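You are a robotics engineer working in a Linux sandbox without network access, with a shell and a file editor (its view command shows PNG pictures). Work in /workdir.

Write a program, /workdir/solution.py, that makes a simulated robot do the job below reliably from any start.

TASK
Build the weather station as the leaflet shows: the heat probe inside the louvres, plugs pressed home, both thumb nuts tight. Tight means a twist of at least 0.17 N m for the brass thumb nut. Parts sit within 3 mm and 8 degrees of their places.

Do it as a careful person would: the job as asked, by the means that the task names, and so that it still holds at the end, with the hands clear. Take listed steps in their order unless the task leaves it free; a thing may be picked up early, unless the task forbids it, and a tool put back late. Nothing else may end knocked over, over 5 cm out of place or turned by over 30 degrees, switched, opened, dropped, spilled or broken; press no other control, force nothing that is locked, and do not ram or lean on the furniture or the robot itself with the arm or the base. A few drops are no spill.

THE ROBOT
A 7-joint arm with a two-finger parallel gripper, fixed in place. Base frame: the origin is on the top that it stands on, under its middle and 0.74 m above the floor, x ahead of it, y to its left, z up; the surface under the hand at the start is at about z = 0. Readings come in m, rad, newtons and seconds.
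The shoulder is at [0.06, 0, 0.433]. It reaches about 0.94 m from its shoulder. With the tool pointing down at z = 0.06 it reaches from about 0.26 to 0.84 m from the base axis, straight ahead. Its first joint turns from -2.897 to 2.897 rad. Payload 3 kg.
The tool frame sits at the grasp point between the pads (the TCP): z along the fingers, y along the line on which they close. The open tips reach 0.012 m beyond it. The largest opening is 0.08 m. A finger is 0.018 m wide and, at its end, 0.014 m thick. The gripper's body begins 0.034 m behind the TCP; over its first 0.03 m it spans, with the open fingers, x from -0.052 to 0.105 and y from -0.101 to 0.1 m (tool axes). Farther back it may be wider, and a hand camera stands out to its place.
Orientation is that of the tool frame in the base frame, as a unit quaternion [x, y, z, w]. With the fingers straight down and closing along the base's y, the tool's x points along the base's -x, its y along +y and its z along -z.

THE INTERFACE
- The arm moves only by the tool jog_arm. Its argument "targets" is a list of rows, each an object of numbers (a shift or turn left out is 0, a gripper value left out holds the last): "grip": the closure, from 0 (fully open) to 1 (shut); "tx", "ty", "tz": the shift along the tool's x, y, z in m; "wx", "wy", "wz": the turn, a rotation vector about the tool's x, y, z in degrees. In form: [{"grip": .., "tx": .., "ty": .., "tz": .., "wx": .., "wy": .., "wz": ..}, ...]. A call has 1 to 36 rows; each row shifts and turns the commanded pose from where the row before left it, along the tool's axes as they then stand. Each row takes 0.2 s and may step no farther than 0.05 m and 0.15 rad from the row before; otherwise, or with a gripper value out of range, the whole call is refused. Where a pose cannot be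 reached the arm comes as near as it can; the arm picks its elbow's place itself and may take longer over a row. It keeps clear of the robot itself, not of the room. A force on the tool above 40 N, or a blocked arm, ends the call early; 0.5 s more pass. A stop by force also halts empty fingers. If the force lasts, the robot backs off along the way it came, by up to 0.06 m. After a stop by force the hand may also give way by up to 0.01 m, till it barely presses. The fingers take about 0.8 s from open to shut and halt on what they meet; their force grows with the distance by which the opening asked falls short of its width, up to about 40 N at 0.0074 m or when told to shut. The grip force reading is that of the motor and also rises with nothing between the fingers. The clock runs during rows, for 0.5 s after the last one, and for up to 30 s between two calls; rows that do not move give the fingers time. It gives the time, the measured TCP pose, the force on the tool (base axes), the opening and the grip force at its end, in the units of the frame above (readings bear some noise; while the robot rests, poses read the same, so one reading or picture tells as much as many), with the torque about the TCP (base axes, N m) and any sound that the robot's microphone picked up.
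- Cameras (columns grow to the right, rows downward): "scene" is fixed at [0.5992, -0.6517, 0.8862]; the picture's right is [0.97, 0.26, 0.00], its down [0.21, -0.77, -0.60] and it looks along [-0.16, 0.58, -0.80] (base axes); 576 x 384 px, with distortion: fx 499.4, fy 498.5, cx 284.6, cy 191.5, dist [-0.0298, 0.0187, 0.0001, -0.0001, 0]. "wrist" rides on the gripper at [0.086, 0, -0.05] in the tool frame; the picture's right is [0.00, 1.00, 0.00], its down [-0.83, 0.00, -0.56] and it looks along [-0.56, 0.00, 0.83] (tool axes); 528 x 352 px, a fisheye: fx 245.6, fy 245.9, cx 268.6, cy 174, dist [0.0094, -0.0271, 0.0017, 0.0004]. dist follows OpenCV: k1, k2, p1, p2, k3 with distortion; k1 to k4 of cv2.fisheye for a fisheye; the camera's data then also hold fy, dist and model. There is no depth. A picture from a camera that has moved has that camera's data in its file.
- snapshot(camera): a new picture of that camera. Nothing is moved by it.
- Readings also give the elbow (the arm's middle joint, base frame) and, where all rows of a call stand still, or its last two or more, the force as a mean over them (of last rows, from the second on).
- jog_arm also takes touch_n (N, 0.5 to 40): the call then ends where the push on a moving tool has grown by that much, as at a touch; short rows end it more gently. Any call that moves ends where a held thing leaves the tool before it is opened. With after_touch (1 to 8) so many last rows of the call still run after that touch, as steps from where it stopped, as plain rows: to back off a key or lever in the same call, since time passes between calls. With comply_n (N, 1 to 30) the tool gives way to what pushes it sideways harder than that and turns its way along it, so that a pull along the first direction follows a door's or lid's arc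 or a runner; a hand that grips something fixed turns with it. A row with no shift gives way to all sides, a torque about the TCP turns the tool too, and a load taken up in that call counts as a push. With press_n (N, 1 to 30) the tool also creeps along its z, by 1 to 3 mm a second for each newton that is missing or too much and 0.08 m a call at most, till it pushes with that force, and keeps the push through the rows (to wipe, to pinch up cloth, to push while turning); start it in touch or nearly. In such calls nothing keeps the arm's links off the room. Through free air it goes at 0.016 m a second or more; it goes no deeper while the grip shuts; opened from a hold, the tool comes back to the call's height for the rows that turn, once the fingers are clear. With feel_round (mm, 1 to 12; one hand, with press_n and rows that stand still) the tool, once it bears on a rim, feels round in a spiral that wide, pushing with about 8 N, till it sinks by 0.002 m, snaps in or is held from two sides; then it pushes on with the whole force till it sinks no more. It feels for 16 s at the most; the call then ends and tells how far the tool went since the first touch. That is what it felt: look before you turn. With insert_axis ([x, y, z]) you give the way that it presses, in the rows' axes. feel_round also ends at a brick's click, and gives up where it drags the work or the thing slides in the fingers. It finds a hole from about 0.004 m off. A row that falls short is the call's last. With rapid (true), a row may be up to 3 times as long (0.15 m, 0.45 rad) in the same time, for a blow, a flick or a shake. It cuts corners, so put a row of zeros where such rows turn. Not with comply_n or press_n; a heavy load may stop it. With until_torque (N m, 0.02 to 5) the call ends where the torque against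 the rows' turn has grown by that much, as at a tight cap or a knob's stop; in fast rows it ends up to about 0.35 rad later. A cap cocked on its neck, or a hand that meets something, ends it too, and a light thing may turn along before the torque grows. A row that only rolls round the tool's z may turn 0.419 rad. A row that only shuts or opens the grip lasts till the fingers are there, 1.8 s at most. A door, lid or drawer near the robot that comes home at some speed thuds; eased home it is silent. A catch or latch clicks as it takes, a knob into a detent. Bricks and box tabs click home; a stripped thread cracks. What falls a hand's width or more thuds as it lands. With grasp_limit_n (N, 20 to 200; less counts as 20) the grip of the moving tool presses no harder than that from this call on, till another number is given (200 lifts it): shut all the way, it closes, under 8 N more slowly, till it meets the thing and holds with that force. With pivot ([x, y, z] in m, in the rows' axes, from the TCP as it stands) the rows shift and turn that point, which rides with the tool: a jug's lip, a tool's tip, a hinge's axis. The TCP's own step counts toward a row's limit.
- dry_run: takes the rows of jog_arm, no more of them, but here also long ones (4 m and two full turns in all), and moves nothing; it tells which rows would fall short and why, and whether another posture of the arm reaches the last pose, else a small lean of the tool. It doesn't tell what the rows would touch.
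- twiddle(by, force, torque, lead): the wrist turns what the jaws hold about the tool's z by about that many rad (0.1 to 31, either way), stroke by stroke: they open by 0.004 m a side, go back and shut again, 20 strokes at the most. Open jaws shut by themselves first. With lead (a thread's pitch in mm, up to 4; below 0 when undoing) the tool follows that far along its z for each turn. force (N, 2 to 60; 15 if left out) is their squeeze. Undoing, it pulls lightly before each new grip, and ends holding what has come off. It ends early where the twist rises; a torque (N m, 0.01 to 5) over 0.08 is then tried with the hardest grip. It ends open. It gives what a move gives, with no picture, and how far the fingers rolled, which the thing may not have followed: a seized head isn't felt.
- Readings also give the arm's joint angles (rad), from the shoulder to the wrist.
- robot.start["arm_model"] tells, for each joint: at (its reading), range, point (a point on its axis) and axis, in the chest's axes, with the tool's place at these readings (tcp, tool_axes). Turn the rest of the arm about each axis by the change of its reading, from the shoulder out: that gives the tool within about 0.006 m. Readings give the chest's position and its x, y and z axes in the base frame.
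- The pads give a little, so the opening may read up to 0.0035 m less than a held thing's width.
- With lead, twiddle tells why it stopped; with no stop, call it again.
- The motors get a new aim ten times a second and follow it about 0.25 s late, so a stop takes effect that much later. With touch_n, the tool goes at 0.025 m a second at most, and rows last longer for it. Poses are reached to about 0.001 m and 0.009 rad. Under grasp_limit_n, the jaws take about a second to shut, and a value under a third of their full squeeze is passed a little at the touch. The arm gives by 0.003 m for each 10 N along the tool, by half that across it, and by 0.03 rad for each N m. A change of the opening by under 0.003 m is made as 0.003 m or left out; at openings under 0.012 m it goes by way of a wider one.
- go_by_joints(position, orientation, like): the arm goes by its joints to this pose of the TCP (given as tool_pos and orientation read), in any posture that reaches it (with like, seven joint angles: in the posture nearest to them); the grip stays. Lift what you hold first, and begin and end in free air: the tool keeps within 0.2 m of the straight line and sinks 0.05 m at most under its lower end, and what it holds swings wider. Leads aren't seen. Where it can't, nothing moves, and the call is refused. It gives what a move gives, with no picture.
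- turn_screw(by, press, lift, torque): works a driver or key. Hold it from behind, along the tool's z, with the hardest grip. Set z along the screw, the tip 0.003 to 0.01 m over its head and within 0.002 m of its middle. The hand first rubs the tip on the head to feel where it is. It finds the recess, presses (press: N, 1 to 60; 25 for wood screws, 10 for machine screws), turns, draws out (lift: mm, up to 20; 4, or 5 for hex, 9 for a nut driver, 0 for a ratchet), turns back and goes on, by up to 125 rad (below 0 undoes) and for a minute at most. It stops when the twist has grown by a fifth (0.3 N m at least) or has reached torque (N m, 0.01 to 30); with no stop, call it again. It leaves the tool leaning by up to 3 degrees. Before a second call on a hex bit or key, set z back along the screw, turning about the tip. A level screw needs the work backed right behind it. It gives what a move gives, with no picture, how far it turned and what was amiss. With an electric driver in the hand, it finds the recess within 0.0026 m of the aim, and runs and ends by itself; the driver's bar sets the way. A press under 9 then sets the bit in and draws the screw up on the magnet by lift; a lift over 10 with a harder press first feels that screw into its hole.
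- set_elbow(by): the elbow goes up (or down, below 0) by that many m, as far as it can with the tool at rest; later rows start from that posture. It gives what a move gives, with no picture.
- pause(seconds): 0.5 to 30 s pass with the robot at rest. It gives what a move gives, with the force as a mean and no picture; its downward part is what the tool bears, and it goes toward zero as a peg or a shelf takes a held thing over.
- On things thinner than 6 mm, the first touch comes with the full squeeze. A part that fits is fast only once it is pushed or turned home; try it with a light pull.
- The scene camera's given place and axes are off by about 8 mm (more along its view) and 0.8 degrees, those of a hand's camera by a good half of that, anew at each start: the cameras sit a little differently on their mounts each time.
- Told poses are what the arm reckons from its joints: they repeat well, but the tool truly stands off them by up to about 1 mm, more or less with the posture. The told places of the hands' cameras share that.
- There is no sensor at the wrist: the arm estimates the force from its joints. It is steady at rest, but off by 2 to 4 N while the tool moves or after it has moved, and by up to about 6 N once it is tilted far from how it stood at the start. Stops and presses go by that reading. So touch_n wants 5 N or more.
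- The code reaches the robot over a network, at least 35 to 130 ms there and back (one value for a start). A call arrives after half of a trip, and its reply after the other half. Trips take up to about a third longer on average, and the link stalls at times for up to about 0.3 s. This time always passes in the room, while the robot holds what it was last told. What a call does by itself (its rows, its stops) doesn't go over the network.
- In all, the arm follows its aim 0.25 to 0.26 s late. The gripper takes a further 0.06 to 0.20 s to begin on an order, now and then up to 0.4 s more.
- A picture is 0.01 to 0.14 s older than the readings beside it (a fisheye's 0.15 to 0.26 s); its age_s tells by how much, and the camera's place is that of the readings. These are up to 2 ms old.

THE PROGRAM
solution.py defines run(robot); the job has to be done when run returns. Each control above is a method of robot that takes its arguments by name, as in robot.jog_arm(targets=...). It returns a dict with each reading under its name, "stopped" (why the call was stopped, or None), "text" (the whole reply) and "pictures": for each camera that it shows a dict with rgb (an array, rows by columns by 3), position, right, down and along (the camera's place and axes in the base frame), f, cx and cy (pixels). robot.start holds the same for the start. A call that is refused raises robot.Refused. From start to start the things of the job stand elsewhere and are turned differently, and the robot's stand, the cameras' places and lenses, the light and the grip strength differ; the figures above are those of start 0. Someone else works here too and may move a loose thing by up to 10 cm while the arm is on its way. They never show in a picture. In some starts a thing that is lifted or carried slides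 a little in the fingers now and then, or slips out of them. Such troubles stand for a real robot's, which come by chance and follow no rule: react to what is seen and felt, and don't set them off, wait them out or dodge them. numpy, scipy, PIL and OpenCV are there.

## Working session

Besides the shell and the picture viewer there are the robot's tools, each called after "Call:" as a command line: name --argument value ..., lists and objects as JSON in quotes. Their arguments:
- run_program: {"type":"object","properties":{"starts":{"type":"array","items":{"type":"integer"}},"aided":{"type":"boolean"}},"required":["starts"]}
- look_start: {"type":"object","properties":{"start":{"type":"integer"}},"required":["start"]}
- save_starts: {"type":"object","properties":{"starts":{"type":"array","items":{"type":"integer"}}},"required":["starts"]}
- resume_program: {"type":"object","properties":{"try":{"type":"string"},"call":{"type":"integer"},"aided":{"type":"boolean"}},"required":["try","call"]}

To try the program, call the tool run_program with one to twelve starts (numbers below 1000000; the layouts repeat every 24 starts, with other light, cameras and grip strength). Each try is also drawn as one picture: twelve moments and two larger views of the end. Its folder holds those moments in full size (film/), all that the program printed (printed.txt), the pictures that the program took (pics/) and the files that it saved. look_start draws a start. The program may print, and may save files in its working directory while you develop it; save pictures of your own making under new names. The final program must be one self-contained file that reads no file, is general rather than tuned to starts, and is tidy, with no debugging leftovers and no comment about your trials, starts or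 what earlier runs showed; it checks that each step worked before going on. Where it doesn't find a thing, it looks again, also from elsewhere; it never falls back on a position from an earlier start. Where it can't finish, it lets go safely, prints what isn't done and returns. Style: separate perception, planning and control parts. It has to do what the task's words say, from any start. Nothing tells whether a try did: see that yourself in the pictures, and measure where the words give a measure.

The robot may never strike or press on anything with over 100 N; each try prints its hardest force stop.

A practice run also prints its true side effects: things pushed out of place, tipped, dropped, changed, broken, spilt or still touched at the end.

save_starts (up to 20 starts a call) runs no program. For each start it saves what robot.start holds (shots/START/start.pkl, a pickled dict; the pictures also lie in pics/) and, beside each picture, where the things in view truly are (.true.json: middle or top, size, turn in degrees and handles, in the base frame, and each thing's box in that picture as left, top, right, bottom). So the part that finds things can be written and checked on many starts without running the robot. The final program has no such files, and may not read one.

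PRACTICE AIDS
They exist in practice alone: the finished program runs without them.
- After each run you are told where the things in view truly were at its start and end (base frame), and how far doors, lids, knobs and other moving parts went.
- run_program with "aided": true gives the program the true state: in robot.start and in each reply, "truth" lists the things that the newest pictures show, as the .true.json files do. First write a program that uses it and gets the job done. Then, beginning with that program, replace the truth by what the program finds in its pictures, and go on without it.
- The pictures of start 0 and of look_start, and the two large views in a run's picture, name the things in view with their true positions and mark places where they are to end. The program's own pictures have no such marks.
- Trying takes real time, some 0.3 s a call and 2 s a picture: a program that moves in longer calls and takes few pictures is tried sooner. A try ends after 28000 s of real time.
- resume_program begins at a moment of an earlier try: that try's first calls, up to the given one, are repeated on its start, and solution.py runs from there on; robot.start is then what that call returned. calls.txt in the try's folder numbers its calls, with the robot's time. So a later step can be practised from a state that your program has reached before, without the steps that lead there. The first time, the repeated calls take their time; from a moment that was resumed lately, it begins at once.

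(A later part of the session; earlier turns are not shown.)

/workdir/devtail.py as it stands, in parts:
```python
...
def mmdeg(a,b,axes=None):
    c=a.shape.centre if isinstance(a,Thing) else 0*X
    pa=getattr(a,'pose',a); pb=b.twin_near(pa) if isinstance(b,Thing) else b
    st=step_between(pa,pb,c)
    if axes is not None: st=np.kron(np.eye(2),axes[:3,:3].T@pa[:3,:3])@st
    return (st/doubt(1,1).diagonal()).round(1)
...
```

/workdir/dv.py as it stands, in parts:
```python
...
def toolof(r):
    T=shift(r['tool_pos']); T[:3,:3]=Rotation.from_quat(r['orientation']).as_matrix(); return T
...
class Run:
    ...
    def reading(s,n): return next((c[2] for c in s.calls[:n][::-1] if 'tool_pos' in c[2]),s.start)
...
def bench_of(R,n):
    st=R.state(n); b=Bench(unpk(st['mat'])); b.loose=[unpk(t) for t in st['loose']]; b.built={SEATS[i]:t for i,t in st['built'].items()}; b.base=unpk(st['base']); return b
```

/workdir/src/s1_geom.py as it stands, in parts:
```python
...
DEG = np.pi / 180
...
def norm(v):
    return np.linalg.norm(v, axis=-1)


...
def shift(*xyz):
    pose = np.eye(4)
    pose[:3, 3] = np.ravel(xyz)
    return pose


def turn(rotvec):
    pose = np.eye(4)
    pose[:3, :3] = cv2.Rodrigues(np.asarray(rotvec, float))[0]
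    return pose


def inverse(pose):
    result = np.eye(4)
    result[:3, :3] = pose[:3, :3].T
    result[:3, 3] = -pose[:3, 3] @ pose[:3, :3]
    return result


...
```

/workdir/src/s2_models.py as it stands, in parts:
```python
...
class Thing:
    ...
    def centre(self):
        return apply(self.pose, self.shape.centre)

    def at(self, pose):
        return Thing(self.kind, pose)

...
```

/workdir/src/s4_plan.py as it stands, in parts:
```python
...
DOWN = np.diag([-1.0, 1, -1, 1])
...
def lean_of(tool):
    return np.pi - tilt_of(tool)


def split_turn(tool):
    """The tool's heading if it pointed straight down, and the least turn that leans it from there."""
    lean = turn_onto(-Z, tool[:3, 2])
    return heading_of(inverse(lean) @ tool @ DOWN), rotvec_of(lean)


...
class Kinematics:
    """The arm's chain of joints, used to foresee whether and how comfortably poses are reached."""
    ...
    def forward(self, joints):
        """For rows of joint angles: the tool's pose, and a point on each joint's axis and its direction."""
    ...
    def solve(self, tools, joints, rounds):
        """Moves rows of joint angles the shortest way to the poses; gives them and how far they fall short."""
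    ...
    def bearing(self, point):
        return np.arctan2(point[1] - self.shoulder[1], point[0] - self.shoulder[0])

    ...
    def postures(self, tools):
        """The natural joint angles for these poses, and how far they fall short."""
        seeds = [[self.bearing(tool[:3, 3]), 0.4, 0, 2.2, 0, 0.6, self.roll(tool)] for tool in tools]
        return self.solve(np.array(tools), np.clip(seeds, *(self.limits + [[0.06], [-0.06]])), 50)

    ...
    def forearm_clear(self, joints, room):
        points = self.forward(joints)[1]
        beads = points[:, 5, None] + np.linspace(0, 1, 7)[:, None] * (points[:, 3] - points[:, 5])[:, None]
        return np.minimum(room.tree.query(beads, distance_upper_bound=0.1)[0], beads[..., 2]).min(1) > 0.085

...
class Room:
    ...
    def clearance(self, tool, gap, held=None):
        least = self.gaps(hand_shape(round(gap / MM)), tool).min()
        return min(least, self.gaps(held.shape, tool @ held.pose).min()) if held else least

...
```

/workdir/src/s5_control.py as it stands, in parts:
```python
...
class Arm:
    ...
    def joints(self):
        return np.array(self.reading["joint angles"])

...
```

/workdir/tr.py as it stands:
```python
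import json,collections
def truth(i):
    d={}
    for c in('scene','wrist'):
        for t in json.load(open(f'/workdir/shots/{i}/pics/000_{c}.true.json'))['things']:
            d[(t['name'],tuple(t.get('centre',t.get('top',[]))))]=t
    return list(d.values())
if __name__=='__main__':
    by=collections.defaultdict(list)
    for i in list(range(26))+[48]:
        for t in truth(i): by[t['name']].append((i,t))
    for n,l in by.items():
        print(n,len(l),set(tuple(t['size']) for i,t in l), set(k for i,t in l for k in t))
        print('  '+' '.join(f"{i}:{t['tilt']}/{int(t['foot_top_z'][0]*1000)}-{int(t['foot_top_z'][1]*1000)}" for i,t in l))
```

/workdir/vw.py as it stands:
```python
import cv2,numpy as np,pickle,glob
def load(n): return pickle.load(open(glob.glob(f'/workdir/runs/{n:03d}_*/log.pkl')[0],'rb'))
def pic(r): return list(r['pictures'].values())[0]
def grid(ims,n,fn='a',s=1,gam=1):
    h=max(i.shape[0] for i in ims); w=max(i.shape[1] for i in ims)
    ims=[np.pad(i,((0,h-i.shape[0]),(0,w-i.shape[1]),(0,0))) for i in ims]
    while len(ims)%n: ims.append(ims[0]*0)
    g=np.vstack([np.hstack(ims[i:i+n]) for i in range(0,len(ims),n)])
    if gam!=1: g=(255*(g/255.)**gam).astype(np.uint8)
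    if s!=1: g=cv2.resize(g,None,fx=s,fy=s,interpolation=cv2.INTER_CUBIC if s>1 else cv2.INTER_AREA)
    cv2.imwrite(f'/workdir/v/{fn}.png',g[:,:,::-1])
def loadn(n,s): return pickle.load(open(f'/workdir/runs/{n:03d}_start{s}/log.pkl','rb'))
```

```bash
cd /workdir && sed -n 1305,1730p solution.py
```

```text
DOWN = np.diag([-1.0, 1, -1, 1])
PAD_MIDDLE, FINGERTIP = 2.5 * MM, 12 * MM
FAR = 20 * MM
RELEASE = 7 * MM
SLIDE_COST = 1 / (40 * MM)


class Setback(Exception):
    """A step has not worked; the job may try it again."""


def lean_of(tool):
    return np.pi - tilt_of(tool)


def split_turn(tool):
    """The tool's heading if it pointed straight down, and the least turn that leans it from there."""
    lean = turn_onto(-Z, tool[:3, 2])
    return heading_of(inverse(lean) @ tool @ DOWN), rotvec_of(lean)


def even_steps(poses, length, angle):
    """The way through the poses, without the first one, in steps no longer than these."""
    steps = []
    for a, b in zip(poses, poses[1:]):
        count = int(max(norm(b[:3, 3] - a[:3, 3]) / length, angle_between(a, b) / angle)) + 1
        steps += [blend(a, b, (k + 1) / count) for k in range(count)]
    return steps


class Kinematics:
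    """The arm's chain of joints, used to foresee whether and how comfortably poses are reached."""

    def __init__(self, start):
        model, chest = start["arm_model"], np.array(start["chest position"])
        self.zero, self.limits = np.array(model["at"]), np.array(model["range"]).T
        self.points, self.axes = np.array(model["point"]) + chest, unit(model["axis"])
        self.tool = shift(model["tcp"] + chest)
        self.tool[:3, :3] = Rotation.from_matrix(np.transpose(model["tool_axes"])).as_matrix()
        self.shoulder = self.points[0]
        self.twists = np.zeros((7, 4, 4))
        self.twists[:, :3, :3] = np.cross(np.eye(3), self.axes[:, None])
        self.twists[:, :3, 3] = np.cross(self.points, self.axes)

    def forward(self, joints):
        """For rows of joint angles: the tool's pose, and a point on each joint's axis and its direction."""
        angles = (joints - self.zero)[..., None, None]
        links = np.eye(4) + np.sin(angles) * self.twists + (1 - np.cos(angles)) * (self.twists @ self.twists)
        for joint in range(1, 7):
            links[:, joint] = links[:, joint - 1] @ links[:, joint]
        turned_points, axes = (np.einsum("njab,jb->nja", links[..., :3, :3], rows) for rows in (self.points, self.axes))
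        return links[:, 6] @ self.tool, turned_points + links[..., :3, 3], axes

    def solve(self, tools, joints, rounds):
        """Moves rows of joint angles the shortest way to the poses; gives them and how far they fall short."""
        low, high = np.clip(joints, *(self.limits[0] + [[0], [0.06]])), np.clip(joints, *(self.limits[1] - [[0.06], [0]]))
        for _ in range(rounds):
            poses, points, axes = self.forward(joints)
            turns = Rotation.from_matrix(tools[:, :3, :3] @ poses[:, :3, :3].transpose(0, 2, 1)).as_rotvec()
            errors = np.hstack([tools[:, :3, 3] - poses[:, :3, 3], 0.3 * turns])
            if norm(errors).max() < 0.3 * MM:
                break
            rates = np.concatenate([np.cross(axes, poses[:, None, :3, 3] - points), 0.3 * axes], 2)
            steps = (rates @ np.linalg.solve(rates.transpose(0, 2, 1) @ rates + 5e-4 * np.eye(6), errors[..., None]))[..., 0]
            steps *= 0.3 / np.maximum(np.abs(steps).max(1, keepdims=True), 0.3)
            joints = np.clip(joints + steps, low, high)
        return joints, norm(errors)

    def bearing(self, point):
        return np.arctan2(point[1] - self.shoulder[1], point[0] - self.shoulder[0])

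    def distance(self, point):
        return norm(point[:2] - self.shoulder[:2])

    def roll(self, tool, joints=None):
        """How far the wrist is wound in this pose: with these joint angles, or else within the last joint's range."""
        about = self.limits[:, 6].mean() if joints is None else joints[6] + joints[4] * np.cos(joints[5])
        return about + wrap(self.bearing(tool[:3, 3]) - split_turn(tool)[0] - about)

    def postures(self, tools):
        """The natural joint angles for these poses, and how far they fall short."""
        seeds = [[self.bearing(tool[:3, 3]), 0.4, 0, 2.2, 0, 0.6, self.roll(tool)] for tool in tools]
        return self.solve(np.array(tools), np.clip(seeds, *(self.limits + [[0.06], [-0.06]])), 50)

    def is_cramped(self, joints):
        """Whether a joint is near its end, or the wrist has folded over."""
        return np.abs(joints - self.limits).min() < 0.2 or (abs(joints[4]) > 1.2 and joints[5] < 0.2)

    def strains(self, tools, room):
        """For each pose how awkward it is to reach; infinite if it is out of reach."""
        joints, short = self.postures(tools)
        margins = np.minimum(joints - self.limits[0], self.limits[1] - joints)
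        stretch = np.exp((0.55 - joints[:, 3]) / 0.15)
        strain = 2 * (np.exp(-margins / 0.14).sum(1) + stretch) + 0.1 * (joints[:, 2] ** 2 + joints[:, 4] ** 2)
        return np.where((short < MM) & self.forearm_clear(joints, room), strain + 0.02 * joints[:, 6] ** 2, np.inf)

    def forearm_clear(self, joints, room):
        points = self.forward(joints)[1]
        beads = points[:, 5, None] + np.linspace(0, 1, 7)[:, None] * (points[:, 3] - points[:, 5])[:, None]
        return np.minimum(room.tree.query(beads, distance_upper_bound=0.1)[0], beads[..., 2]).min(1) > 0.085

    def follow(self, tools, joints, room):
        """The posture in which the arm ends if it passes through these poses from this posture, or None if it cannot."""
        postures = [joints[None]]
        for tool in tools:
            joints, short = self.solve(tool[None], postures[-1], 25)
            if short[0] > MM:
                return None
            postures.append(joints)
        return joints[0] if self.forearm_clear(np.vstack(postures)[len(postures) // 4:], room).all() else None


class Room:
    """The things that the hand and its load have to keep clear of."""

    def __init__(self, mat, things):
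        self.mat = mat
        self.points = np.vstack([apply(thing.pose, thing.shape.cloud) for thing in things])
        self.tree = cKDTree(self.points)
        self.columns = np.float32(self.points.T.copy())

    def gaps(self, shape, pose):
        """How far each solid of a shape in this pose is from the things and the ground, up to FAR."""
        def within(columns, corners):
            low, high = np.float32(corners.min(0) - FAR), np.float32(corners.max(0) + FAR)
            for axis in (2, 1, 0):
                columns = columns.compress((columns[axis] > low[axis]) & (columns[axis] < high[axis]), 1)
            return columns

        back, on_mat = np.float32(inverse(pose)), inverse(self.mat.pose) @ pose
        near = within(back[:3, :3] @ self.columns + back[:3, 3:], shape.corners)
        most = min(WALL_Y - apply(on_mat, shape.corners)[:, 1].max(), FAR)
        return np.array([min(solid.distance(within(near, solid.corners).T).min(initial=most) if near.size else most,
                             heights_over_ground(apply(on_mat, solid.corners), 3 * MM).min())
                         for solid in shape.solids])

    def clearance(self, tool, gap, held=None):
        least = self.gaps(hand_shape(round(gap / MM)), tool).min()
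        return min(least, self.gaps(held.shape, tool @ held.pose).min()) if held else least

    def lets_through(self, tools, gap, held, margin):
        return all(self.clearance(tool, gap, held) > margin for tool in even_steps(tools, 15 * MM, 0.15))

    def crowding(self, tool, gap, way, margin=0.8 * MM):
        """What it costs to bring the hand to this pose from that way; infinite if it cannot keep the margin."""
        hand, gaps = hand_shape(round(gap / MM)), FAR
        for back in (0, 10, 25, 50):
            gaps = np.minimum(gaps, self.gaps(hand, shift(way * back * MM) @ tool))
            if gaps.min() < margin:
                return np.inf
        return 1.5 * np.exp(-gaps[:6].min() / (2 * MM)) + 3 * np.exp(-gaps[6:].min() / (4 * MM))

    def shortfall(self, tool, gap, height):
        """How far over this pose the hand has to halt when it comes down from that height."""
        while height > 0:
            free = self.clearance(shift(Z * height) @ tool, gap) - 3.5 * MM
            if free < 0.7 * MM:
                break
            height -= free
        return max(height, 0)

    def free_spots(self, kinematics):
        """Places on the mat and in front of it, the roomiest and handiest first."""
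        spots = apply(self.mat.pose, [(x, y, MAT_TOP * (y > -0.2)) for x in np.arange(-0.27, 0.28, 0.03)
                                      for y in (-0.29, -0.26, -0.23, -0.1, -0.07, -0.04, 0, 0.04, 0.08)])
        space = cKDTree(self.points[:, :2]).query(spots[:, :2])[0]
        return spots[np.argsort(0.3 * np.abs(norm(spots[:, :2] - kinematics.shoulder[:2]) - 0.48) - np.minimum(space, 0.13))]


@dataclass(frozen=True, eq=False)
class Grasp:
    """The tool's pose in a part's frame, and the part's width between the pads.  In a rough grasp the part may swivel."""
    tool: np.ndarray
    width: float
    cost: float
    rough: bool = False


@dataclass(frozen=True, eq=False)
class Take:
    """A way to take a part, how far the fingers open for it, and the seat that it is bound for, if any.

    If the hand comes askew, the part tips into line with the pads as they shut.
    """
    part: Thing
    grasp: Grasp
    opening: float
    cost: float
    skew: float = 0.0
    seat: Seat = None

    @property
    def tool(self):
        return self.part.pose @ self.grasp.tool @ turn(X * self.skew)


def fit_in_hand(kind, tool, width):
    """What it costs that a part held in this way comes close to the hand; infinite if it meets more than the pads."""
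    cloud = apply(inverse(tool), kind.shape.cloud)
    gaps = np.min([[solid.distance(cloud).min() for solid in hand_shape(width + spare).solids[:10]] for spare in (1.4, 12)], 0)
    return np.exp(-gaps[2:].min() / (3 * MM)) if gaps[:2].min() > 0.3 * MM and gaps[2:].min() > 2 * MM else np.inf


@lru_cache(maxsize=None)
def grasps_of(kind):
    """All proper ways to hold a part.  From the side it may also be held by the fingertips, as it must be when it lies."""
    grasps, fits = [], {}
    for pinch in kind.pinches:
        for heading, flip, pitch in itertools.product(pinch.headings, (-90, 90), pinch.pitches):
            for back in (0, 3.5, 7) if abs(pitch) > 40 else (0,):
                tool = (shift(np.array(pinch.point) * MM) @ turn(X * pinch.slope * DEG) @ turn(Z * (heading + flip) * DEG)
                        @ turn(Y * pitch * DEG) @ DOWN @ shift(0, 0, -PAD_MIDDLE - back * MM))
                alike = pinch, pitch, back, (heading + flip) % (360 if any(pinch.point[:2]) else 360 // kind.symmetry)
                if alike not in fits:
                    fits[alike] = fit_in_hand(kind, tool, pinch.width)
                grasps.append(Grasp(tool, pinch.width * MM, pinch.cost + back / 10 + fits[alike]))
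    return [grasp for grasp in grasps if grasp.cost < np.inf]


def rough_grasps(part):
    """Ways to pinch a part anyhow, just to get it out of a cramped spot."""
    grasps, offsets = [], (0, -30, 30) if part.shape.radius > 50 * MM else (0,)
    for offset, heading, roll, pitch, back in itertools.product(offsets, range(0, 360, 20), (-20, 0, 20), (-20, 0, 20, 40), (6, 10)):
        tool = (inverse(part.pose) @ shift(apply(part.pose, part.kind.middle + X * offset * MM))
                @ turn(Z * (heading_of(part.pose) + heading * DEG)) @ turn(X * roll * DEG) @ turn(Y * pitch * DEG)
                @ DOWN @ shift(0, 0, -back * MM))
        x, y, z = apply(inverse(tool), part.shape.cloud).T
        between = y[(np.abs(x) < 10 * MM) & (z < FINGERTIP + MM)]
        low, high = between.min(initial=0), between.max(initial=0)
        tool, width = tool @ shift(0, (low + high) / 2, 0), int((high - low) / MM) + 1
        if 5 < width < 68:
            grasps.append(Grasp(tool, width * MM, width / 8 + back / 8 + fit_in_hand(part.kind, tool, width), True))
    return [grasp for grasp in grasps if grasp.cost < np.inf]


def centred(held, grasp):
    """Where a part comes to lie between the pads when they shut."""
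    axis, pinch = held.pose[:3, :3] @ grasp.tool[:3, 1], apply(held.pose @ grasp.tool, Z * PAD_MIDDLE)
    return held.at(shift(pinch * [1, 0, 1]) @ turn_onto(axis, Y) @ shift(-pinch) @ held.pose)


def lean_cost(tool):
    """A leaning tool is worse than an upright one, above all with the camera on its low side."""
    return 0.3 * (lean_of(tool) / (30 * DEG)) ** 2 + 2.5 * min(tool[2, 0], 0) ** 2


def pose_costs(pairs, rate, room, kinematics):
    """For pairs of a tool pose and a gap: their rating plus the arm's effort.  Equal pairs are worked out once."""
    keys = [np.int32(np.round(np.r_[tool.ravel(), gap] * 2000 + 0.123)).tobytes() for tool, gap in pairs]
    unique = {key: pair for key, pair in zip(keys, pairs) if lean_of(pair[0]) < 92 * DEG}
    costs = {key: rate(*pair) for key, pair in unique.items()}
    free = [key for key in unique if costs[key] < np.inf]
    for key, strain in zip(free, kinematics.strains([unique[key][0] for key in free], room) if free else ()):
        costs[key] += strain + lean_cost(unique[key][0])
    return np.array([costs.get(key, np.inf) for key in keys])


def plan_takes(part, room, kinematics, rough=False):
    """The ways in which the part can be taken where it lies; askew only if there are hardly any others."""
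    grasps, takes = rough_grasps(part) if rough else grasps_of(part.kind), []
    for spare, extra, skews in ((12, 0, (0,)), (6, 0.4, (0,)), (14, 2, (-14, -7, 7, 14))):
        if any(skews) and (rough or len(takes) > 3):
            break
        ways = [Take(part, grasp, grasp.width + spare * MM, grasp.cost + extra + abs(skew) / 14, skew * DEG)
                for grasp in grasps for skew in skews]
        costs = pose_costs([(way.tool, way.opening) for way in ways],
                           lambda tool, gap: room.crowding(tool, gap, -tool[:3, 2]), room, kinematics)
        takes += [replace(way, cost=way.cost + cost) for way, cost in zip(ways, costs) if cost < np.inf]
    return takes


def seating_costs(seat, pairs, room, kinematics, margin=0.8 * MM):
    """For pairs of a tool pose and a gap, what it costs to let a part go there.  Louvres may slide down the rods."""
    def rate(tool, gap):
        if seat.kind is not LOUVRE:
            return room.crowding(tool, gap, Z, margin)
        height = room.shortfall(tool, gap, (seat.entry + 25) * MM)
        return height * SLIDE_COST if height < (seat.entry - 22) * MM - 4 * margin else np.inf

    return pose_costs(pairs, rate, room, kinematics)


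def plan_transfers(takes, seat, goals, room, kinematics):
    """Those takes after which the part can be brought into one of the goal poses, with the cost of that added."""
    pairs = [(goal @ take.grasp.tool, take.grasp.width + RELEASE) for take in takes for goal in goals]
    costs = seating_costs(seat, pairs, room, kinematics).reshape(-1, len(goals)).min(1)
    return [replace(take, cost=take.cost + cost, seat=seat) for take, cost in zip(takes, costs) if cost < np.inf]


def least_transfer_cost(seat, goals, room, kinematics):
    """What a transfer to this seat would cost if the part stood upright in a handy place."""
    takes = [Take(None, grasp, 0, grasp.cost + lean_cost(grasp.tool)) for grasp in grasps_of(seat.kind)]
    return min((take.cost for take in plan_transfers(takes, seat, goals, room, kinematics)), default=0)


def layings(held, gap):
    """Costs and tool poses for letting a held part go over the origin: low, and so that it comes to lie well upright."""
    options, (starts, finals) = [], held.kind.topples
    for pitch in range(-40, 91, 10):
        tool = turn(Y * pitch * DEG) @ DOWN
        part = held.at(tool @ held.pose)
        foot = apply(part.pose, part.shape.corners)[:, 2].min()
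        fall = max(foot + 4 * MM - apply(tool, hand_shape(round(gap / MM)).corners)[:, 2].min(), 1.5 * MM)
        ends = finals[starts @ part.pose[2, :3] > np.cos(12 * DEG)]
        tilt, swing = np.arccos(ends[:, 2]).mean(), np.arccos(0.999 * ends @ part.pose[2, :3]).mean()
        cost = (4 * tilt + swing) / (30 * DEG) + fall / (5 * MM) + lean_cost(tool)
        options.append((cost, shift(*-part.centre[:2], fall - foot) @ tool))
    return options


def plan_tumbles(takes):
    """The takes, with the cost of laying the part down well added."""
    def least_cost(take):
        return min(cost for cost, _ in layings(take.part.at(inverse(take.grasp.tool)), take.grasp.width + RELEASE))

    return [replace(take, cost=take.cost + least_cost(take)) for take in takes]


def plan_set_downs(held, gap, room, kinematics):
    """Tool poses for laying the held part on a free spot, best first.  Should it topple, its top is to be within reach."""
    def at_top(tool):
        part = held.at(tool @ held.pose)
        return shift(part.centre + Z * 15 * MM) @ turn(Z * np.arctan2(*part.pose[1::-1, 2])) @ turn(Y * 30 * DEG) @ DOWN

    def costs_of(tools):
        return pose_costs([(tool, gap) for tool in tools], lambda tool, gap: room.crowding(tool, gap, Z), room, kinematics)

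    options = [(cost, turn(Z * heading * DEG) @ tool) for cost, tool in layings(held, gap) for heading in range(0, 360, 30)]
    for spot in room.free_spots(kinematics)[:30:3]:
        tools = [shift(spot) @ tool for _, tool in options]
        costs = [cost for cost, _ in options] + costs_of(tools) + np.minimum(costs_of(map(at_top, tools)), 3)
        yield from (tools[k] for k in np.argsort(costs)[:4] if costs[k] < np.inf)


def plan_presses(part, room, kinematics):
    """Tool poses in which the shut fingers bear on the top of a part that stands in its socket, best first."""
    heights = np.arange(0, 0.1, 0.5 * MM)
    top = heights[part.shape.distance(heights[:, None] * Z) < 0].max()
    tools = [part.pose @ shift(Z * top) @ turn(Z * heading * DEG) @ turn(Y * pitch * DEG) @ DOWN @ shift(-Z * FINGERTIP)
             for heading in range(0, 360, 30) for pitch in (-12, 0, 12, 25)]
    costs = pose_costs([(tool, 0) for tool in tools], lambda tool, gap: room.crowding(tool, gap, Z), room, kinematics)
    return [tools[k] for k in np.argsort(costs) if costs[k] < np.inf]


def plan_way_out(tool, gap, held, room):
    """The direction in which the hand best gets clear: straight up, or else back along itself."""
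    def space(way):
        return sum(min(room.clearance(shift(way * back * MM) @ tool, gap, held), 2 * MM) for back in range(4, 45, 8))

    ways = [Z, unit(Z - tool[:3, 2]), -tool[:3, 2]]
    return ways[np.argmax([space(way) for way in ways] - np.array([0, 3, 4]) * MM)]


def plan_route(start, end, joints, gaps, held, room, kinematics):
    """Poses that lead from start to end with hand and load in the clear, or None.

    From the first of these poses on, the fingers may go from the first gap to the second.
    """
    def clear(poses, margin, gap=max(gaps)):
        return room.lets_through(poses, gap, held, margin)

    def reachable(poses):
        return kinematics.follow(even_steps(poses, 50 * MM, 0.25), joints, room) is not None

    def raised(tool, height, slant):
        distance = kinematics.distance(tool[:3, 3])
        rise = max(height - tool[2, 3], 0)
        outward = np.clip(np.clip(distance, 0.22 + 0.08 * slant, 0.8 - 0.08 * slant) - distance, -slant * rise, slant * rise)
        return shift(turn(Z * kinematics.bearing(tool[:3, 3]))[:3, :3] @ [outward, 0, rise]) @ tool

    def swing(a, b):
        ends = [np.r_[kinematics.bearing(tool[:3, 3]), kinematics.distance(tool[:3, 3]), tool[2, 3],
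                      kinematics.roll(tool, posture), split_turn(tool)[1]] for tool, posture in ((a, joints), (b, None))]
        return [shift(kinematics.shoulder * [1, 1, 0] + [distance * np.cos(bearing), distance * np.sin(bearing), z])
                @ turn(lean) @ turn(Z * (bearing - roll)) @ DOWN for bearing, distance, z, roll, *lean
                in np.linspace(*ends, 2 + int(np.abs(ends[1] - ends[0])[[0, 3]] @ [3, 1]))]

    margins = [min(room.clearance(pose, gap, held) - MM, 12 * MM) for pose, gap in zip((start, end), gaps)]
    if margins[1] < 0:
        return None
    if norm(end[:3, 3] - start[:3, 3]) < 0.12 and angle_between(start, end) < 0.7:
        if clear([start, end], max(min(margins), 0)) and reachable([start, end]):
            return [start, end]
    for slants, height in itertools.product(((1, 1), (2, 1), (1, 2), (2, 2)), np.arange(0.09, 0.42, 0.025)):
        up, over = raised(start, height, slants[0]), raised(end, height, slants[1])
        if clear([start, up], min(margins[0], 3 * MM), gaps[0]) and clear([over, end], min(margins[1], 3 * MM), gaps[1]):
            way = swing(up, over)
            if clear(way, 15 * MM) and reachable([start] + way + [end]):
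                return way + [end]
    return None


def plan_escape(start, joints, gap, held, room, kinematics):
    """Poses along which the joints turn evenly from a cramped posture to an easy one, or None."""
    margin = min(room.clearance(start, gap, held) - MM, 6 * MM)
    for swing, height, distance, roll in itertools.product((0, 0.5, -0.5), (0.28, 0.4, 0.2), (0.42, 0.34, 0.55), (0, 1)):
        over = shift(kinematics.shoulder * [1, 1, 0]) @ turn(Z * (kinematics.bearing(start[:3, 3]) + swing))
        end = over @ shift(distance, 0, height) @ turn(-Z * roll * kinematics.roll(start, joints)) @ DOWN
        way = kinematics.forward(np.linspace(joints, kinematics.postures([end])[0][0], 16))[0]
        way = list(way @ inverse(way[0]) @ start)
        posture = kinematics.follow(way[1:], joints, room)
        if posture is not None and not kinematics.is_cramped(posture) and room.lets_through(way, gap, held, margin):
            return way[1:]
    return None


def viewpoint(camera, target, heading, dip, distance):
    """The tool pose from which the camera looks at the target along this heading, so steeply down."""
    along = np.array([np.cos(heading) * np.cos(dip), np.sin(heading) * np.cos(dip), -np.sin(dip)])
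    right = np.array([-np.sin(heading), np.cos(heading), 0])
    eye = shift(target - along * distance)
    eye[:3, :3] = np.c_[right, np.cross(along, right), along]
    return eye @ inverse(camera.mount)


def plan_views(camera, target, swing, dip, distance, room, kinematics):
    """Free and reachable tool poses near the wanted view, best first.  The swing counts from the arm's bearing."""
    changes = np.array(list(itertools.product((0, -25, 25), (0, -12, 12, -24, 24, 36), (0, 0.04, 0.09, 0.16))))
    tools = [viewpoint(camera, target, kinematics.bearing(target) + (swing + more_swing) * DEG,
                       (dip + more_dip) * DEG, distance + more) for more_swing, more_dip, more in changes]
    costs = kinematics.strains(tools, room) + np.abs(changes) @ [0.012, 0.015, 8]
    return (tools[k] for k in np.argsort(costs) if costs[k] < np.inf and room.clearance(tools[k], 0.08) > 18 * MM)


# ======================================================================================
```

```bash
cd /workdir && cat runs/021_start149/printed.txt; ls runs/021_start149/pics | wc -l; ls runs/021_start149/.link | head -5;  ls runs/021_start149/.link | wc -l; awk '/=====/{st=$4} /SETBACK/{c=$1; $1=$2=$3=""; printf "[%s@%s%s]", st,c, substr($0,3,40)} /set down/{printf "(sd%s)",st} /feel/{printf "(feel%s)",st} /heard/&&!/snap/{printf "{%s %s}",st,$0} /stopped/{printf "<%s %s>",st,substr($0,1,70)}' runs/021_start149/log.txt | cut -c1-3500; echo; grep ===== runs/021_start149/log.txt | tr '\n' ';'; tail -5 runs/021_start149/log.txt | cut -c1-250
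```

```text
Stopped, because there is no place to lay it.
Not done: screen louvre, screen louvre, screen louvre, screen roof, thumb nut, thumb nut, solar panel, stub aerial, cross arm, wind vane, cup wheel.
140
answer0
answer1
answer10
answer100
answer101
510
(feel4)[7@253 there is no place to lay it][7@253 there is no place to lay it][7@253 the station was not found][7@253 there is no place to lay it][7@253 the station was not found][7@253 there is no place to lay it][7@253 the station was not found][7@253 there is no place to lay it][7@253 the station was not found][7@253 there is no place to lay it][7@253 the station was not found][7@253 there is no place to lay it][7@253 the station was not found][7@253 there is no place to lay it][7@253 the station was not found][7@253 there is no place to lay it][7@253 the station was not found][7@253 there is no place to lay it][7@253 there is no place to lay it][7@253 there is no place to lay it][7@253 the station was not found][7@253 there is no place to lay it][7@253 the station was not found][7@253 there is no place to lay it][7@253 the station was not found][7@253 there is no place to lay it][7@253 the station was not found][7@253 there is no place to lay it][7@253 the station was not found][7@253 there is no place to lay it][7@253 the station was not found][7@253 there is no place to lay it][7@253 the station was not found][7@253 there is no place to lay it][7@253 the station was not found][7@253 there is no place to lay it]

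25 46s ===== 0 smoke sniffer real 628 cpu 122;61 138s ===== 1 heat probe real 807 cpu 137;94 205s ===== 2 logger board real 935 cpu 155;129 263s ===== 3 cell pack real 1037 cpu 162;161 329s ===== 4 radio module real 1159 cpu 179;188 387s ===== 5 screen louvre real 1274 cpu 192;213 439s ===== 6 screen louvre real 1361 cpu 204;240 487s ===== 7 screen louvre real 1442 cpu 213;253 510s escape False [0.83 0.65 -0.29 2.45 -1.87 -0.18 0.89]
253 510s escape False [0.83 0.65 -0.29 2.45 -1.87 -0.18 0.89]
253 510s escape False [0.83 0.65 -0.29 2.45 -1.87 -0.18 0.89]
253 510s SETBACK there is no place to lay it
253 510s END real 4578 cpu 3069
```

```bash
cd /workdir; awk '$1>=236' runs/021_start149/log.txt | uniq -c | head -24 | cut -c1-200; cat t53.py; cat dv.py | head -70
```

```text
      2 236 480s poke [0.24 0.3 79.75] 0.18
      1 237 484s poke [0.45 0.2 35.45] 0.18
      1 240 487s base 0.64 [0.5 0.1 -0.5 0.1 -0.1 -0.1]
      1 240 487s after 0.71 [0.2 -0.1 -0. -0.3 -0.1 -0.5] 
      1 240 487s ===== 7 screen louvre real 1442 cpu 213
      1 240 487s plan 96
      1 244 497s take cost 1.43 w 56 open 68 lean 0 pitch 0 at [0. 0. 14.]
      1 244 497s seen 1.07 0.82 [0.5 0.3 -0.8 -0.4 -0.8 0.] 
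      1 247 503s seen 0.98 0.83 [-0.1 0.1 0.1 0.2 0.3 -0.1] 
      1 251 508s shut 55.10
      1 253 510s held [0.78 0.76 0.73 0.73 0.73 0.73] [-0.2 0. -0.3 -0.9 -0.2 0.1]
     45 253 510s escape False [0.83 0.65 -0.29 2.45 -1.87 -0.18 0.89]
      1 253 510s SETBACK there is no place to lay it
     45 253 510s escape False [0.83 0.65 -0.29 2.45 -1.87 -0.18 0.89]
      1 253 510s SETBACK there is no place to lay it
     18 253 510s escape False [0.83 0.65 -0.29 2.45 -1.87 -0.18 0.89]
      1 253 510s SETBACK the station was not found
     45 253 510s escape False [0.83 0.65 -0.29 2.45 -1.87 -0.18 0.89]
      1 253 510s SETBACK there is no place to lay it
     18 253 510s escape False [0.83 0.65 -0.29 2.45 -1.87 -0.18 0.89]
      1 253 510s SETBACK the station was not found
     45 253 510s escape False [0.83 0.65 -0.29 2.45 -1.87 -0.18 0.89]
      1 253 510s SETBACK there is no place to lay it
     18 253 510s escape False [0.83 0.65 -0.29 2.45 -1.87 -0.18 0.89]
from dv import *
R=Run(int(sys.argv[1]),int(sys.argv[2])); a,b=int(sys.argv[3]),int(sys.argv[4])
for i in range(a-1,b):
    n,k,r=R.calls[i][:3]
    if 'tool_pos' in r:
        T=toolof(r); print(i+1,n[:3],len(k.get('targets',[])),{x[:5]:v for x,v in k.items() if x not in('targets','insert_axis')},'t',round(r['time_s'],1),(T[:3,3]*1000).round(1),round(split_turn(T)[0]/DEG),'F',np.round(r['ft_force'],0),'gap',round(r['finger_gap']*1000,1),(r['stopped'] or '')[10:60], np.round(r['joint angles'],2) if len(sys.argv)>5 else '')
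import os; os.environ['OPENBLAS_NUM_THREADS']='1'
import glob,time,pickle,sys
for f in sorted(glob.glob('/workdir/src/s[0-9]*.py')): exec(compile(open(f).read(),f,'exec'))
from vw import load,loadn,pic,grid
import tr
np.set_printoptions(suppress=True,linewidth=170,precision=3)
NAMES={'purple cell pack':CELL,'screen louvre':LOUVRE,'screen roof':ROOF,'cup wheel':CUP_WHEEL,'wind vane':VANE,'heat probe':PROBE,'smoke sniffer':SNIFFER,'logger board':LOGGER,'radio module':RADIO,'brass thumb nut':NUT,'cross arm':CROSS_ARM,'stub aerial':AERIAL,'solar panel':SOLAR}
def toolof(r):
    T=shift(r['tool_pos']); T[:3,:3]=Rotation.from_quat(r['orientation']).as_matrix(); return T
def tframe(T):
    hp=[t for t in T if t['name']=='heat probe'][0]
    return shift(hp['centre'][0],hp['centre'][1],0)@turn(Z*hp['yaw']*DEG)
def alltruth(L):
    d={}
    for r in L:
        for t in r.get('truth',[]): d[(t['name'],tuple(t.get('centre',[])))]=t
    return list(d.values())
def tthing(t):
    k=NAMES[t['name']]; P=turn(Z*t['yaw']*DEG); return Thing(k,placed(P,t['centre']-apply(P,k.shape.centre)))
def overlay(p,things,others=(),size=360,pad=12,whole=False,gam=0.7):
    if whole: s=size; M=np.array([[s,0,(s-1)/2],[0,s,(s-1)/2]],float); sz=tuple(np.int32(p.camera.size*s))
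    else:
        al=np.clip(np.vstack([p.pixels(apply(t.pose,t.shape.corners)) for t in things[:1]]),0,p.camera.size)
        c=(al.min(0)+al.max(0))/2; s=-size/((al.max(0)-al.min(0)).max()+2*pad); M=np.array([[s,0,size/2-s*c[0]],[0,s,size/2-s*c[1]]]); sz=(size,size)
    im=cv2.warpAffine(p.rgb,M,sz,flags=cv2.INTER_CUBIC); im=(255*(im/255.)**gam).astype(np.uint8)
    for i,t in enumerate(things):
        uv=p.pixels(apply(t.pose,Sight(t,p,[o for o in list(things)+list(others) if o is not t]).marks[0]))
        for q in uv*s+M[:,2]: cv2.circle(im,(int(q[0]*8),int(q[1]*8)),5,(0,255,255) if i==0 or whole else (255,0,255),-1,cv2.LINE_AA,3)
    return im
def label(im,t,y=12): cv2.putText(im,t,(2,y),0,0.42,(255,0,0),1,cv2.LINE_AA); return im
def survey10(s):
    L=loadn(10,s); cam=Camera(pic(L[0]),toolof(L[0]['last'])); c=pickle.load(open('/workdir/cal10.pkl','rb'))[s]
    cam.mount,cam.gains=c[:2]; P=[Picture(cam,pic(r),0.08) for r in L]; T=alltruth(L); F=tframe(T)
    mat=Thing(MAT,F@shift(-0.15,0.115,0))
    for p in P: p.mat=mat
    return P,mat,Thing(BASE,c[3][0][1]),T
def ortho(P,T,ra,rb,z,s=2,st=20,a=X,b=Y,n=Z,power=6):
    u,v=np.meshgrid(np.arange(*ra,1/s),np.arange(*rb,1/s)); W=apply(T,(u[...,None]*a+v[...,None]*b+z*n)*MM); acc=0; ws=1e-9
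    for p in P:
        q=p.pixels(W); w=(sample(p.usable,q)*(0.25/norm(W-p.pose[:3,3]))**power)[...,None]; acc=acc+w*sample(p.rgb,q,cv2.INTER_CUBIC); ws=ws+w
    im=(255*(acc/ws/255.)**0.7).astype(np.uint8); g=im.copy()
    for x in range(ra[0],ra[1],st): cv2.line(g,(int((x-ra[0])*s),0),(int((x-ra[0])*s),3000),(255,0,0))
    for x in range(rb[0],rb[1],st): cv2.line(g,(0,int((x-rb[0])*s)),(3000,int((x-rb[0])*s)),(255,0,0))
    im=cv2.addWeighted(im,.8,g,.2,0)
    for x in range(ra[0],ra[1],st): cv2.putText(im,str(x),(int((x-ra[0])*s),12),0,0.36,(255,255,0))
    for x in range(rb[0],rb[1],st): cv2.putText(im,str(x),(0,int((x-rb[0])*s)),0,0.36,(255,255,0))
    return im

def against(t,T):
    c=[u for u in T if NAMES.get(u['name']) is t.kind]
    if not c: return 'no truth'
    u=min(c,key=lambda u:norm(t.centre-u['centre'])); z=apply(t.pose,t.shape.corners)[:,2]
    return f"d={((t.centre-u['centre'])*1000).round(1)} yaw {wrap(heading_of(t.pose)/DEG-u['yaw'],360/t.kind.symmetry):.1f} tilt {tilt_of(t.pose)/DEG:.1f}/{u['tilt']} foot {(z.min()-u['foot_top_z'][0])*1000:.1f}"
ORDER=[ROOF]+[LOUVRE]*5+[CELL,LOGGER,SOLAR,PROBE,VANE,NUT,NUT,CROSS_ARM,CUP_WHEEL,AERIAL,SNIFFER,RADIO]

OPT={}
exec(compile(open('/workdir/devtail.py').read(),'devtail.py','exec'))
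class Run:
    def __init__(s,n,st):
        s.dir=glob.glob(f'/workdir/runs/{n:03d}_*start{st}')[0]; R=pickle.load(open(s.dir+'/rec.pkl','rb')); s.start,s.calls,s.marks=R['start'],R['calls'],R['marks']
        s.cam=Camera(s.start['pictures']['wrist'],toolof(s.start)); s.states=[m for m in s.marks if m[0]=='state']; s.shows=[m for m in s.marks if m[0]=='show']; s.mat=None
        s.shots=[i+1 for i,c in enumerate(s.calls) if c[0]=='snapshot']
        if s.states: S=s.states[0][2]; s.cam.mount,s.cam.gains,s.cam.told_mount,s.mat=S['mount'],S['gains'],S['told'],unpk(S['mat'])
    def rgb(s,n): return cv2.imread(sorted([f for f in glob.glob(s.dir+'/pics/*.png') if '/000_' not in f],key=lambda f:int(f.split('/')[-1].split('_')[0]))[-len(s.shots):][s.shots.index(n)])[:,:,::-1].copy()
    def reading(s,n): return next((c[2] for c in s.calls[:n][::-1] if 'tool_pos' in c[2]),s.start)
    def pic(s,n): return Picture(s.cam,dict(s.calls[n-1][2]['pictures']['wrist'],rgb=s.rgb(n),n=n),toolof(s.reading(n)),s.reading(n)['finger_gap'],s.mat)
    def truth(s,n): return s.calls[n-1][2].get('truth',[])
    def state(s,n): return [m for m in s.states if m[1]<=n][-1][2]
    def shown(s,m):
        P=[]
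```

```bash
cd /workdir && sed -n 70,100p dv.py; cat > t80.py <<'EOF'
from dv import *
R=Run(21,149); K=Kinematics(R.start); print(K.limits); print(K.shoulder)
last=None
for i,c in enumerate(R.calls):
    r=c[2]
    if 'joint angles' in r and i>180:
        q=np.array(r['joint angles'])
        if last is None or abs(q-last).max()>0.12 or i>250:
            T=toolof(r); print(i+1,c[0][:4],(T[:3,3]*1000).round(0),'hd',round(split_turn(T)[0]/DEG),'lean',round(lean_of(T)/DEG),q.round(2),'nat',K.postures([T])[0][0].round(2)); last=q
EOF
python t80.py
```

```text
        P=[]
        for n,tool,gap,load in m[4]:
            p=s.pic(n)
            if np.allclose(tool,np.eye(4)): p=p.in_hand()
            p.load=[unpk(l) for l in load]; P.append(p)
        return unpk(m[3]),P,[unpk(o) for o in m[5]],unpk(m[6])
    def sheet(s,a,b,cols=3,sc=0.7): grid([label(s.rgb(n),str(n)) for n in s.shots if a<=n<=b],cols,s=sc,gam=0.8)
def bench_of(R,n):
    st=R.state(n); b=Bench(unpk(st['mat'])); b.loose=[unpk(t) for t in st['loose']]; b.built={SEATS[i]:t for i,t in st['built'].items()}; b.base=unpk(st['base']); return b
[[-2.86 -1.73 -2.86  0.1  -2.86 -0.58 -3.65]
 [ 2.86  1.73  2.86  3.04  2.86  3.12  2.08]]
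[0.06 0.   0.43]
182 jog_ [514. 264.  66.] hd -1 lean 9 [ 0.21  0.73  0.27  2.11 -0.24  0.48  0.65] nat [0.46 0.7  0.05 2.12 0.1  0.47 0.42]
189 jog_ [281. 427. 100.] hd 90 lean 1 [ 0.52  0.6   0.44  2.35 -0.81  0.31  0.1 ] nat [ 1.07  0.52  0.02  2.41  0.02  0.19 -0.5 ]
191 jog_ [310. 367.  69.] hd 90 lean 1 [ 0.51  0.64  0.29  2.41 -0.94  0.19  0.1 ] nat [ 0.94  0.58  0.03  2.49  0.03  0.06 -0.63]
194 jog_ [309. 369.  22.] hd 90 lean 1 [ 0.62  0.77  0.17  2.31 -1.01  0.13  0.19] nat [ 0.96  0.73  0.01  2.4   0.01  0.   -0.61]
200 jog_ [494. 315. 222.] hd 0 lean 1 [ 0.26  0.32  0.35  2.28 -0.18  0.56  0.75] nat [0.61 0.3  0.01 2.28 0.02 0.55 0.61]
202 jog_ [434. 285. 192.] hd 0 lean 1 [ 0.27  0.26  0.35  2.49 -0.19  0.4   0.78] nat [0.64 0.24 0.01 2.5  0.03 0.39 0.63]
208 jog_ [435. 285. 149.] hd 0 lean 1 [ 0.33  0.38  0.26  2.47 -0.28  0.3   0.85] nat [0.63 0.36 0.02 2.48 0.03 0.28 0.62]
210 jog_ [434. 285.  94.] hd 0 lean 1 [ 0.41  0.54  0.17  2.42 -0.39  0.19  0.94] nat [0.63 0.53 0.02 2.44 0.02 0.17 0.63]
212 jog_ [434. 285. 139.] hd 0 lean 1 [ 0.33  0.41  0.26  2.47 -0.32  0.28  0.88] nat [0.63 0.39 0.02 2.48 0.03 0.26 0.62]
214 jog_ [258. 424.  97.] hd 0 lean 1 [ 0.87  0.53  0.18  2.43 -0.46  0.19  1.48] nat [1.13 0.52 0.   2.45 0.   0.16 1.14]
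216 jog_ [197. 394.  68.] hd 0 lean 1 [ 1.11  0.57  0.02  2.54 -0.51  0.01  1.64] nat [ 1.24  0.56  0.    2.57  0.   -0.01  1.24]
219 jog_ [197. 395.  22.] hd 0 lean 0 [ 1.18  0.72 -0.04  2.46 -0.49 -0.05  1.65] nat [ 1.24  0.72 -0.    2.48 -0.   -0.06  1.25]
227 jog_ [493. 314. 223.] hd 0 lean 1 [ 0.3   0.31  0.32  2.28 -0.19  0.56  0.77] nat [ 0.63  0.3  -0.    2.29 -0.01  0.55  0.64]
229 jog_ [434. 286. 193.] hd 0 lean 0 [ 0.31  0.26  0.31  2.49 -0.21  0.41  0.81] nat [ 0.66  0.24 -0.01  2.5  -0.01  0.4   0.67]
234 jog_ [434. 285. 153.] hd 0 lean 0 [ 0.32  0.37  0.27  2.47 -0.33  0.32  0.9 ] nat [ 0.66  0.35 -0.01  2.48 -0.01  0.3   0.67]
237 jog_ [434. 285.  95.] hd 0 lean 0 [ 0.42  0.54  0.16  2.41 -0.42  0.21  0.97] nat [ 0.66  0.53 -0.01  2.43 -0.01  0.18  0.67]
239 jog_ [434. 285. 140.] hd -1 lean 0 [ 0.35  0.41  0.24  2.46 -0.35  0.3   0.92] nat [ 0.66  0.39 -0.01  2.47 -0.01  0.27  0.67]
241 jog_ [280. 290.  99.] hd 90 lean 1 [ 0.47  0.44  0.23  2.66 -1.02  0.12  0.12] nat [ 0.91  0.4   0.01  2.75  0.01  0.   -0.66]
243 jog_ [310. 230.  68.] hd 90 lean 0 [ 0.58  0.54 -0.08  2.62 -1.32 -0.04  0.27] nat [ 0.75  0.51 -0.01  2.78 -0.   -0.14 -0.82]
245 jog_ [309. 230.  51.] hd 90 lean 1 [ 0.74  0.66 -0.22  2.44 -1.89 -0.14  0.9 ] nat [ 0.75  0.59 -0.    2.75 -0.   -0.21 -0.82]
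246 jog_ [309. 230.  22.] hd 90 lean 1 [ 0.55  0.74 -0.04  2.38 -2.   -0.04  0.95] nat [ 0.73  0.7   0.01  2.7   0.01 -0.27 -0.83]
252 jog_ [309. 230.  58.] hd 90 lean 1 [ 0.83  0.65 -0.3   2.45 -1.87 -0.18  0.89] nat [ 0.76  0.56 -0.01  2.77 -0.01 -0.19 -0.82]
```

```bash
cd /workdir && cat > t81.py <<'EOF'
from dv import *
R=Run(21,149); K=Kinematics(R.start); b=bench_of(R,253); r=R.reading(253); T=toolof(r); q=np.array(r['joint angles']); gap=r['finger_gap']
part=min(b.loose,key=lambda t:norm(t.centre[:2]-T[:2,3])); b.loose.remove(part); held=part.at(inverse(toolof(R.reading(251)))@part.pose)
room=b.room(); print(part.kind.name, room.clearance(T,gap,held), K.forearm_clear(q[None],room), mmdeg(K.forward(q[None])[0][0],T))
def follow(tools,joints):
    P=[joints[None]]
    for i,tool in enumerate(tools):
        j,sh=K.solve(tool[None],P[-1],25); P.append(j); print('   ',(tool[:3,3]*1000).round(),j[0].round(2),(sh*1000).round(1),K.forearm_clear(j,room),round(room.clearance(tool,gap,held)*1000),round(lean_of(tool)/DEG))
if __name__=='__main__':
  for swing,height,distance,roll in [(0,.28,.42,0),(0,.28,.42,1)]:
    over = shift(K.shoulder * [1, 1, 0]) @ turn(Z * (K.bearing(T[:3, 3]) + swing))
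    end = over @ shift(distance, 0, height) @ turn(-Z * roll * K.roll(T, q)) @ DOWN
    way = K.forward(np.linspace(q, K.postures([end])[0][0], 16))[0]; print(K.postures([end])[0][0])
    way = list(way @ inverse(way[0]) @ T); follow(way[1:],q)
EOF
python t81.py; grep -l escape runs/*/log.txt | while read f; do echo $f $(grep -c "escape True" $f) $(grep -c "escape False" $f); done; grep -h -A1 elbow runs/02*/log.txt | grep elbow | head
```

```text
screen louvre 0.02 [ True] [ 0.6 -0.7  0.  -0.   0.1  0.1]
[ 0.75 -0.11 -0.    2.65 -0.    0.6   0.  ]
    [328. 248.  71.] [ 0.87  0.61 -0.32  2.44 -1.83 -0.16  0.93] [0.2] [ True] 14 4
    [346. 264.  85.] [ 1.01  0.59 -0.44  2.44 -1.71 -0.18  0.93] [0.3] [ True] 6 8
    [363. 276. 101.] [ 1.3   0.66 -0.71  2.39 -1.72 -0.31  1.1 ] [0.3] [ True] 0 11
    [378. 284. 117.] [ 1.45  0.72 -0.86  2.33 -1.82 -0.38  1.32] [0.2] [ True] -3 13
    [391. 290. 135.] [ 1.56  0.78 -0.97  2.28 -1.88 -0.46  1.5 ] [0.1] [ True] -4 15
    [402. 293. 152.] [ 1.62  0.82 -1.05  2.23 -1.96 -0.52  1.67] [0.5] [ True] 8 16
    [409. 294. 169.] [ 1.62  0.8  -1.05  2.17 -2.13 -0.52  1.9 ] [5.5] [ True] 18 16
    [414. 293. 186.] [ 1.63  0.8  -1.09  2.13 -2.21 -0.52  2.02] [24.8] [ True] 20 16
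    [416. 291. 201.] [ 1.69  0.85 -1.18  2.11 -2.18 -0.52  2.02] [63.9] [ True] 20 16
    [415. 289. 216.] [ 1.73  0.9  -1.26  2.1  -2.17 -0.52  2.02] [106.1] [ True] 20 14
    [410. 287. 230.] [ 1.77  0.95 -1.34  2.08 -2.17 -0.52  2.02] [150.8] [ True] 20 12
    [403. 285. 244.] [ 1.79  0.98 -1.41  2.07 -2.17 -0.52  2.02] [197.3] [ True] 20 10
    [394. 283. 256.] [ 1.82  1.01 -1.48  2.05 -2.18 -0.52  2.02] [245.5] [ True] 20 7
    [382. 283. 268.] [ 1.85  1.03 -1.55  2.04 -2.19 -0.52  2.02] [295.4] [ True] 20 4
    [369. 284. 280.] [ 1.88  1.05 -1.63  2.02 -2.2  -0.52  2.02] [347.2] [ True] 20 0
[ 0.75 -0.11 -0.    2.65 -0.    0.6  -0.83]
    [328. 248.  71.] [ 0.87  0.61 -0.32  2.43 -1.85 -0.16  0.9 ] [0.2] [ True] 10 4
    [346. 264.  85.] [ 1.02  0.6  -0.45  2.42 -1.79 -0.19  0.9 ] [0.2] [ True] 1 8
    [363. 276. 101.] [ 1.26  0.65 -0.67  2.38 -1.79 -0.29  0.99] [0.2] [ True] -2 11
    [378. 284. 118.] [ 1.42  0.7  -0.83  2.32 -1.86 -0.36  1.14] [0.1] [ True] -3 13
    [391. 290. 135.] [ 1.53  0.76 -0.94  2.27 -1.93 -0.43  1.26] [0.1] [ True] -4 15
    [402. 293. 152.] [ 1.61  0.81 -1.03  2.22 -1.99 -0.5   1.36] [0.1] [ True] 8 16
    [410. 294. 169.] [ 1.61  0.8  -1.05  2.16 -2.14 -0.52  1.52] [4.5] [ True] 20 16
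    [414. 293. 186.] [ 1.59  0.76 -1.02  2.11 -2.31 -0.52  1.69] [11.5] [ True] 20 16
    [416. 292. 201.] [ 1.55  0.71 -0.97  2.06 -2.49 -0.52  1.84] [20.5] [ True] 20 16
    [415. 289. 216.] [ 1.5   0.65 -0.9   2.03 -2.65 -0.52  1.98] [31.8] [ True] 20 14
    [411. 287. 230.] [ 1.47  0.6  -0.86  2.02 -2.73 -0.52  2.02] [48.6] [ True] 20 13
    [404. 285. 244.] [ 1.44  0.56 -0.84  2.01 -2.76 -0.52  2.02] [67.5] [ True] 20 10
    [395. 283. 256.] [ 1.41  0.5  -0.8   2.02 -2.79 -0.52  2.02] [84.6] [ True] 20 7
    [383. 283. 268.] [ 1.36  0.45 -0.74  2.02 -2.8  -0.52  2.02] [100.] [ True] 20 4
    [369. 284. 280.] [ 1.28  0.38 -0.66  2.04 -2.8  -0.52  2.02] [113.9] [ True] 20 0
runs/021_start149/log.txt 0 1138
249 522s elbow [-0.33 0.22 0.97 2.73 0.07 0.52 0.69] [0.189, 0.0269, 0.7321]
250 524s elbow [0.13 0.14 0.57 2.73 0.29 0.54 0.53] [0.167, 0.0581, 0.736] [0.1 -0. 0.3 0. 0. 0.]
416 896s elbow [-1.05 0.33 0.81 2.57 0.1 0.77 0.56] [0.1902, -0.105, 0.7141]
417 897s elbow [-0.84 0.28 0.62 2.57 0.22 0.78 0.47] [0.1972, -0.0801, 0.719] [-0.1 -0. 0.5 0. 0. 0.]
429 949s elbow [-1.24 0.3 0.83 2.72 0.1 0.89 0.36] [0.1651, -0.1191, 0.7181]
430 950s elbow [-1.02 0.25 0.64 2.71 0.2 0.9 0.29] [0.1761, -0.0961, 0.7231] [-0.2 0.1 -0.1 0. 0. 0.]
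434 958s elbow [-0.46 0.31 0.88 2.71 -0.76 1.07 0.04] [0.22, -0.0079, 0.7181]
435 978s elbow [-0.29 0.26 0.73 2.72 -0.7 1.02 -0.01] [0.2099, 0.0131, 0.7229] [0.2 0. 0. 0.1 0. -0.1]
453 1034s elbow [-0.88 0.49 0.86 2.46 -0.93 0.59 -0.35] [0.233, -0.111, 0.6869]
454 1043s elbow [-0.58 0.37 0.58 2.49 -0.7 0.48 -0.51] [0.234, -0.059, 0.7031] [0.1 -0.1 -0.1 0. 0. 0.]
```

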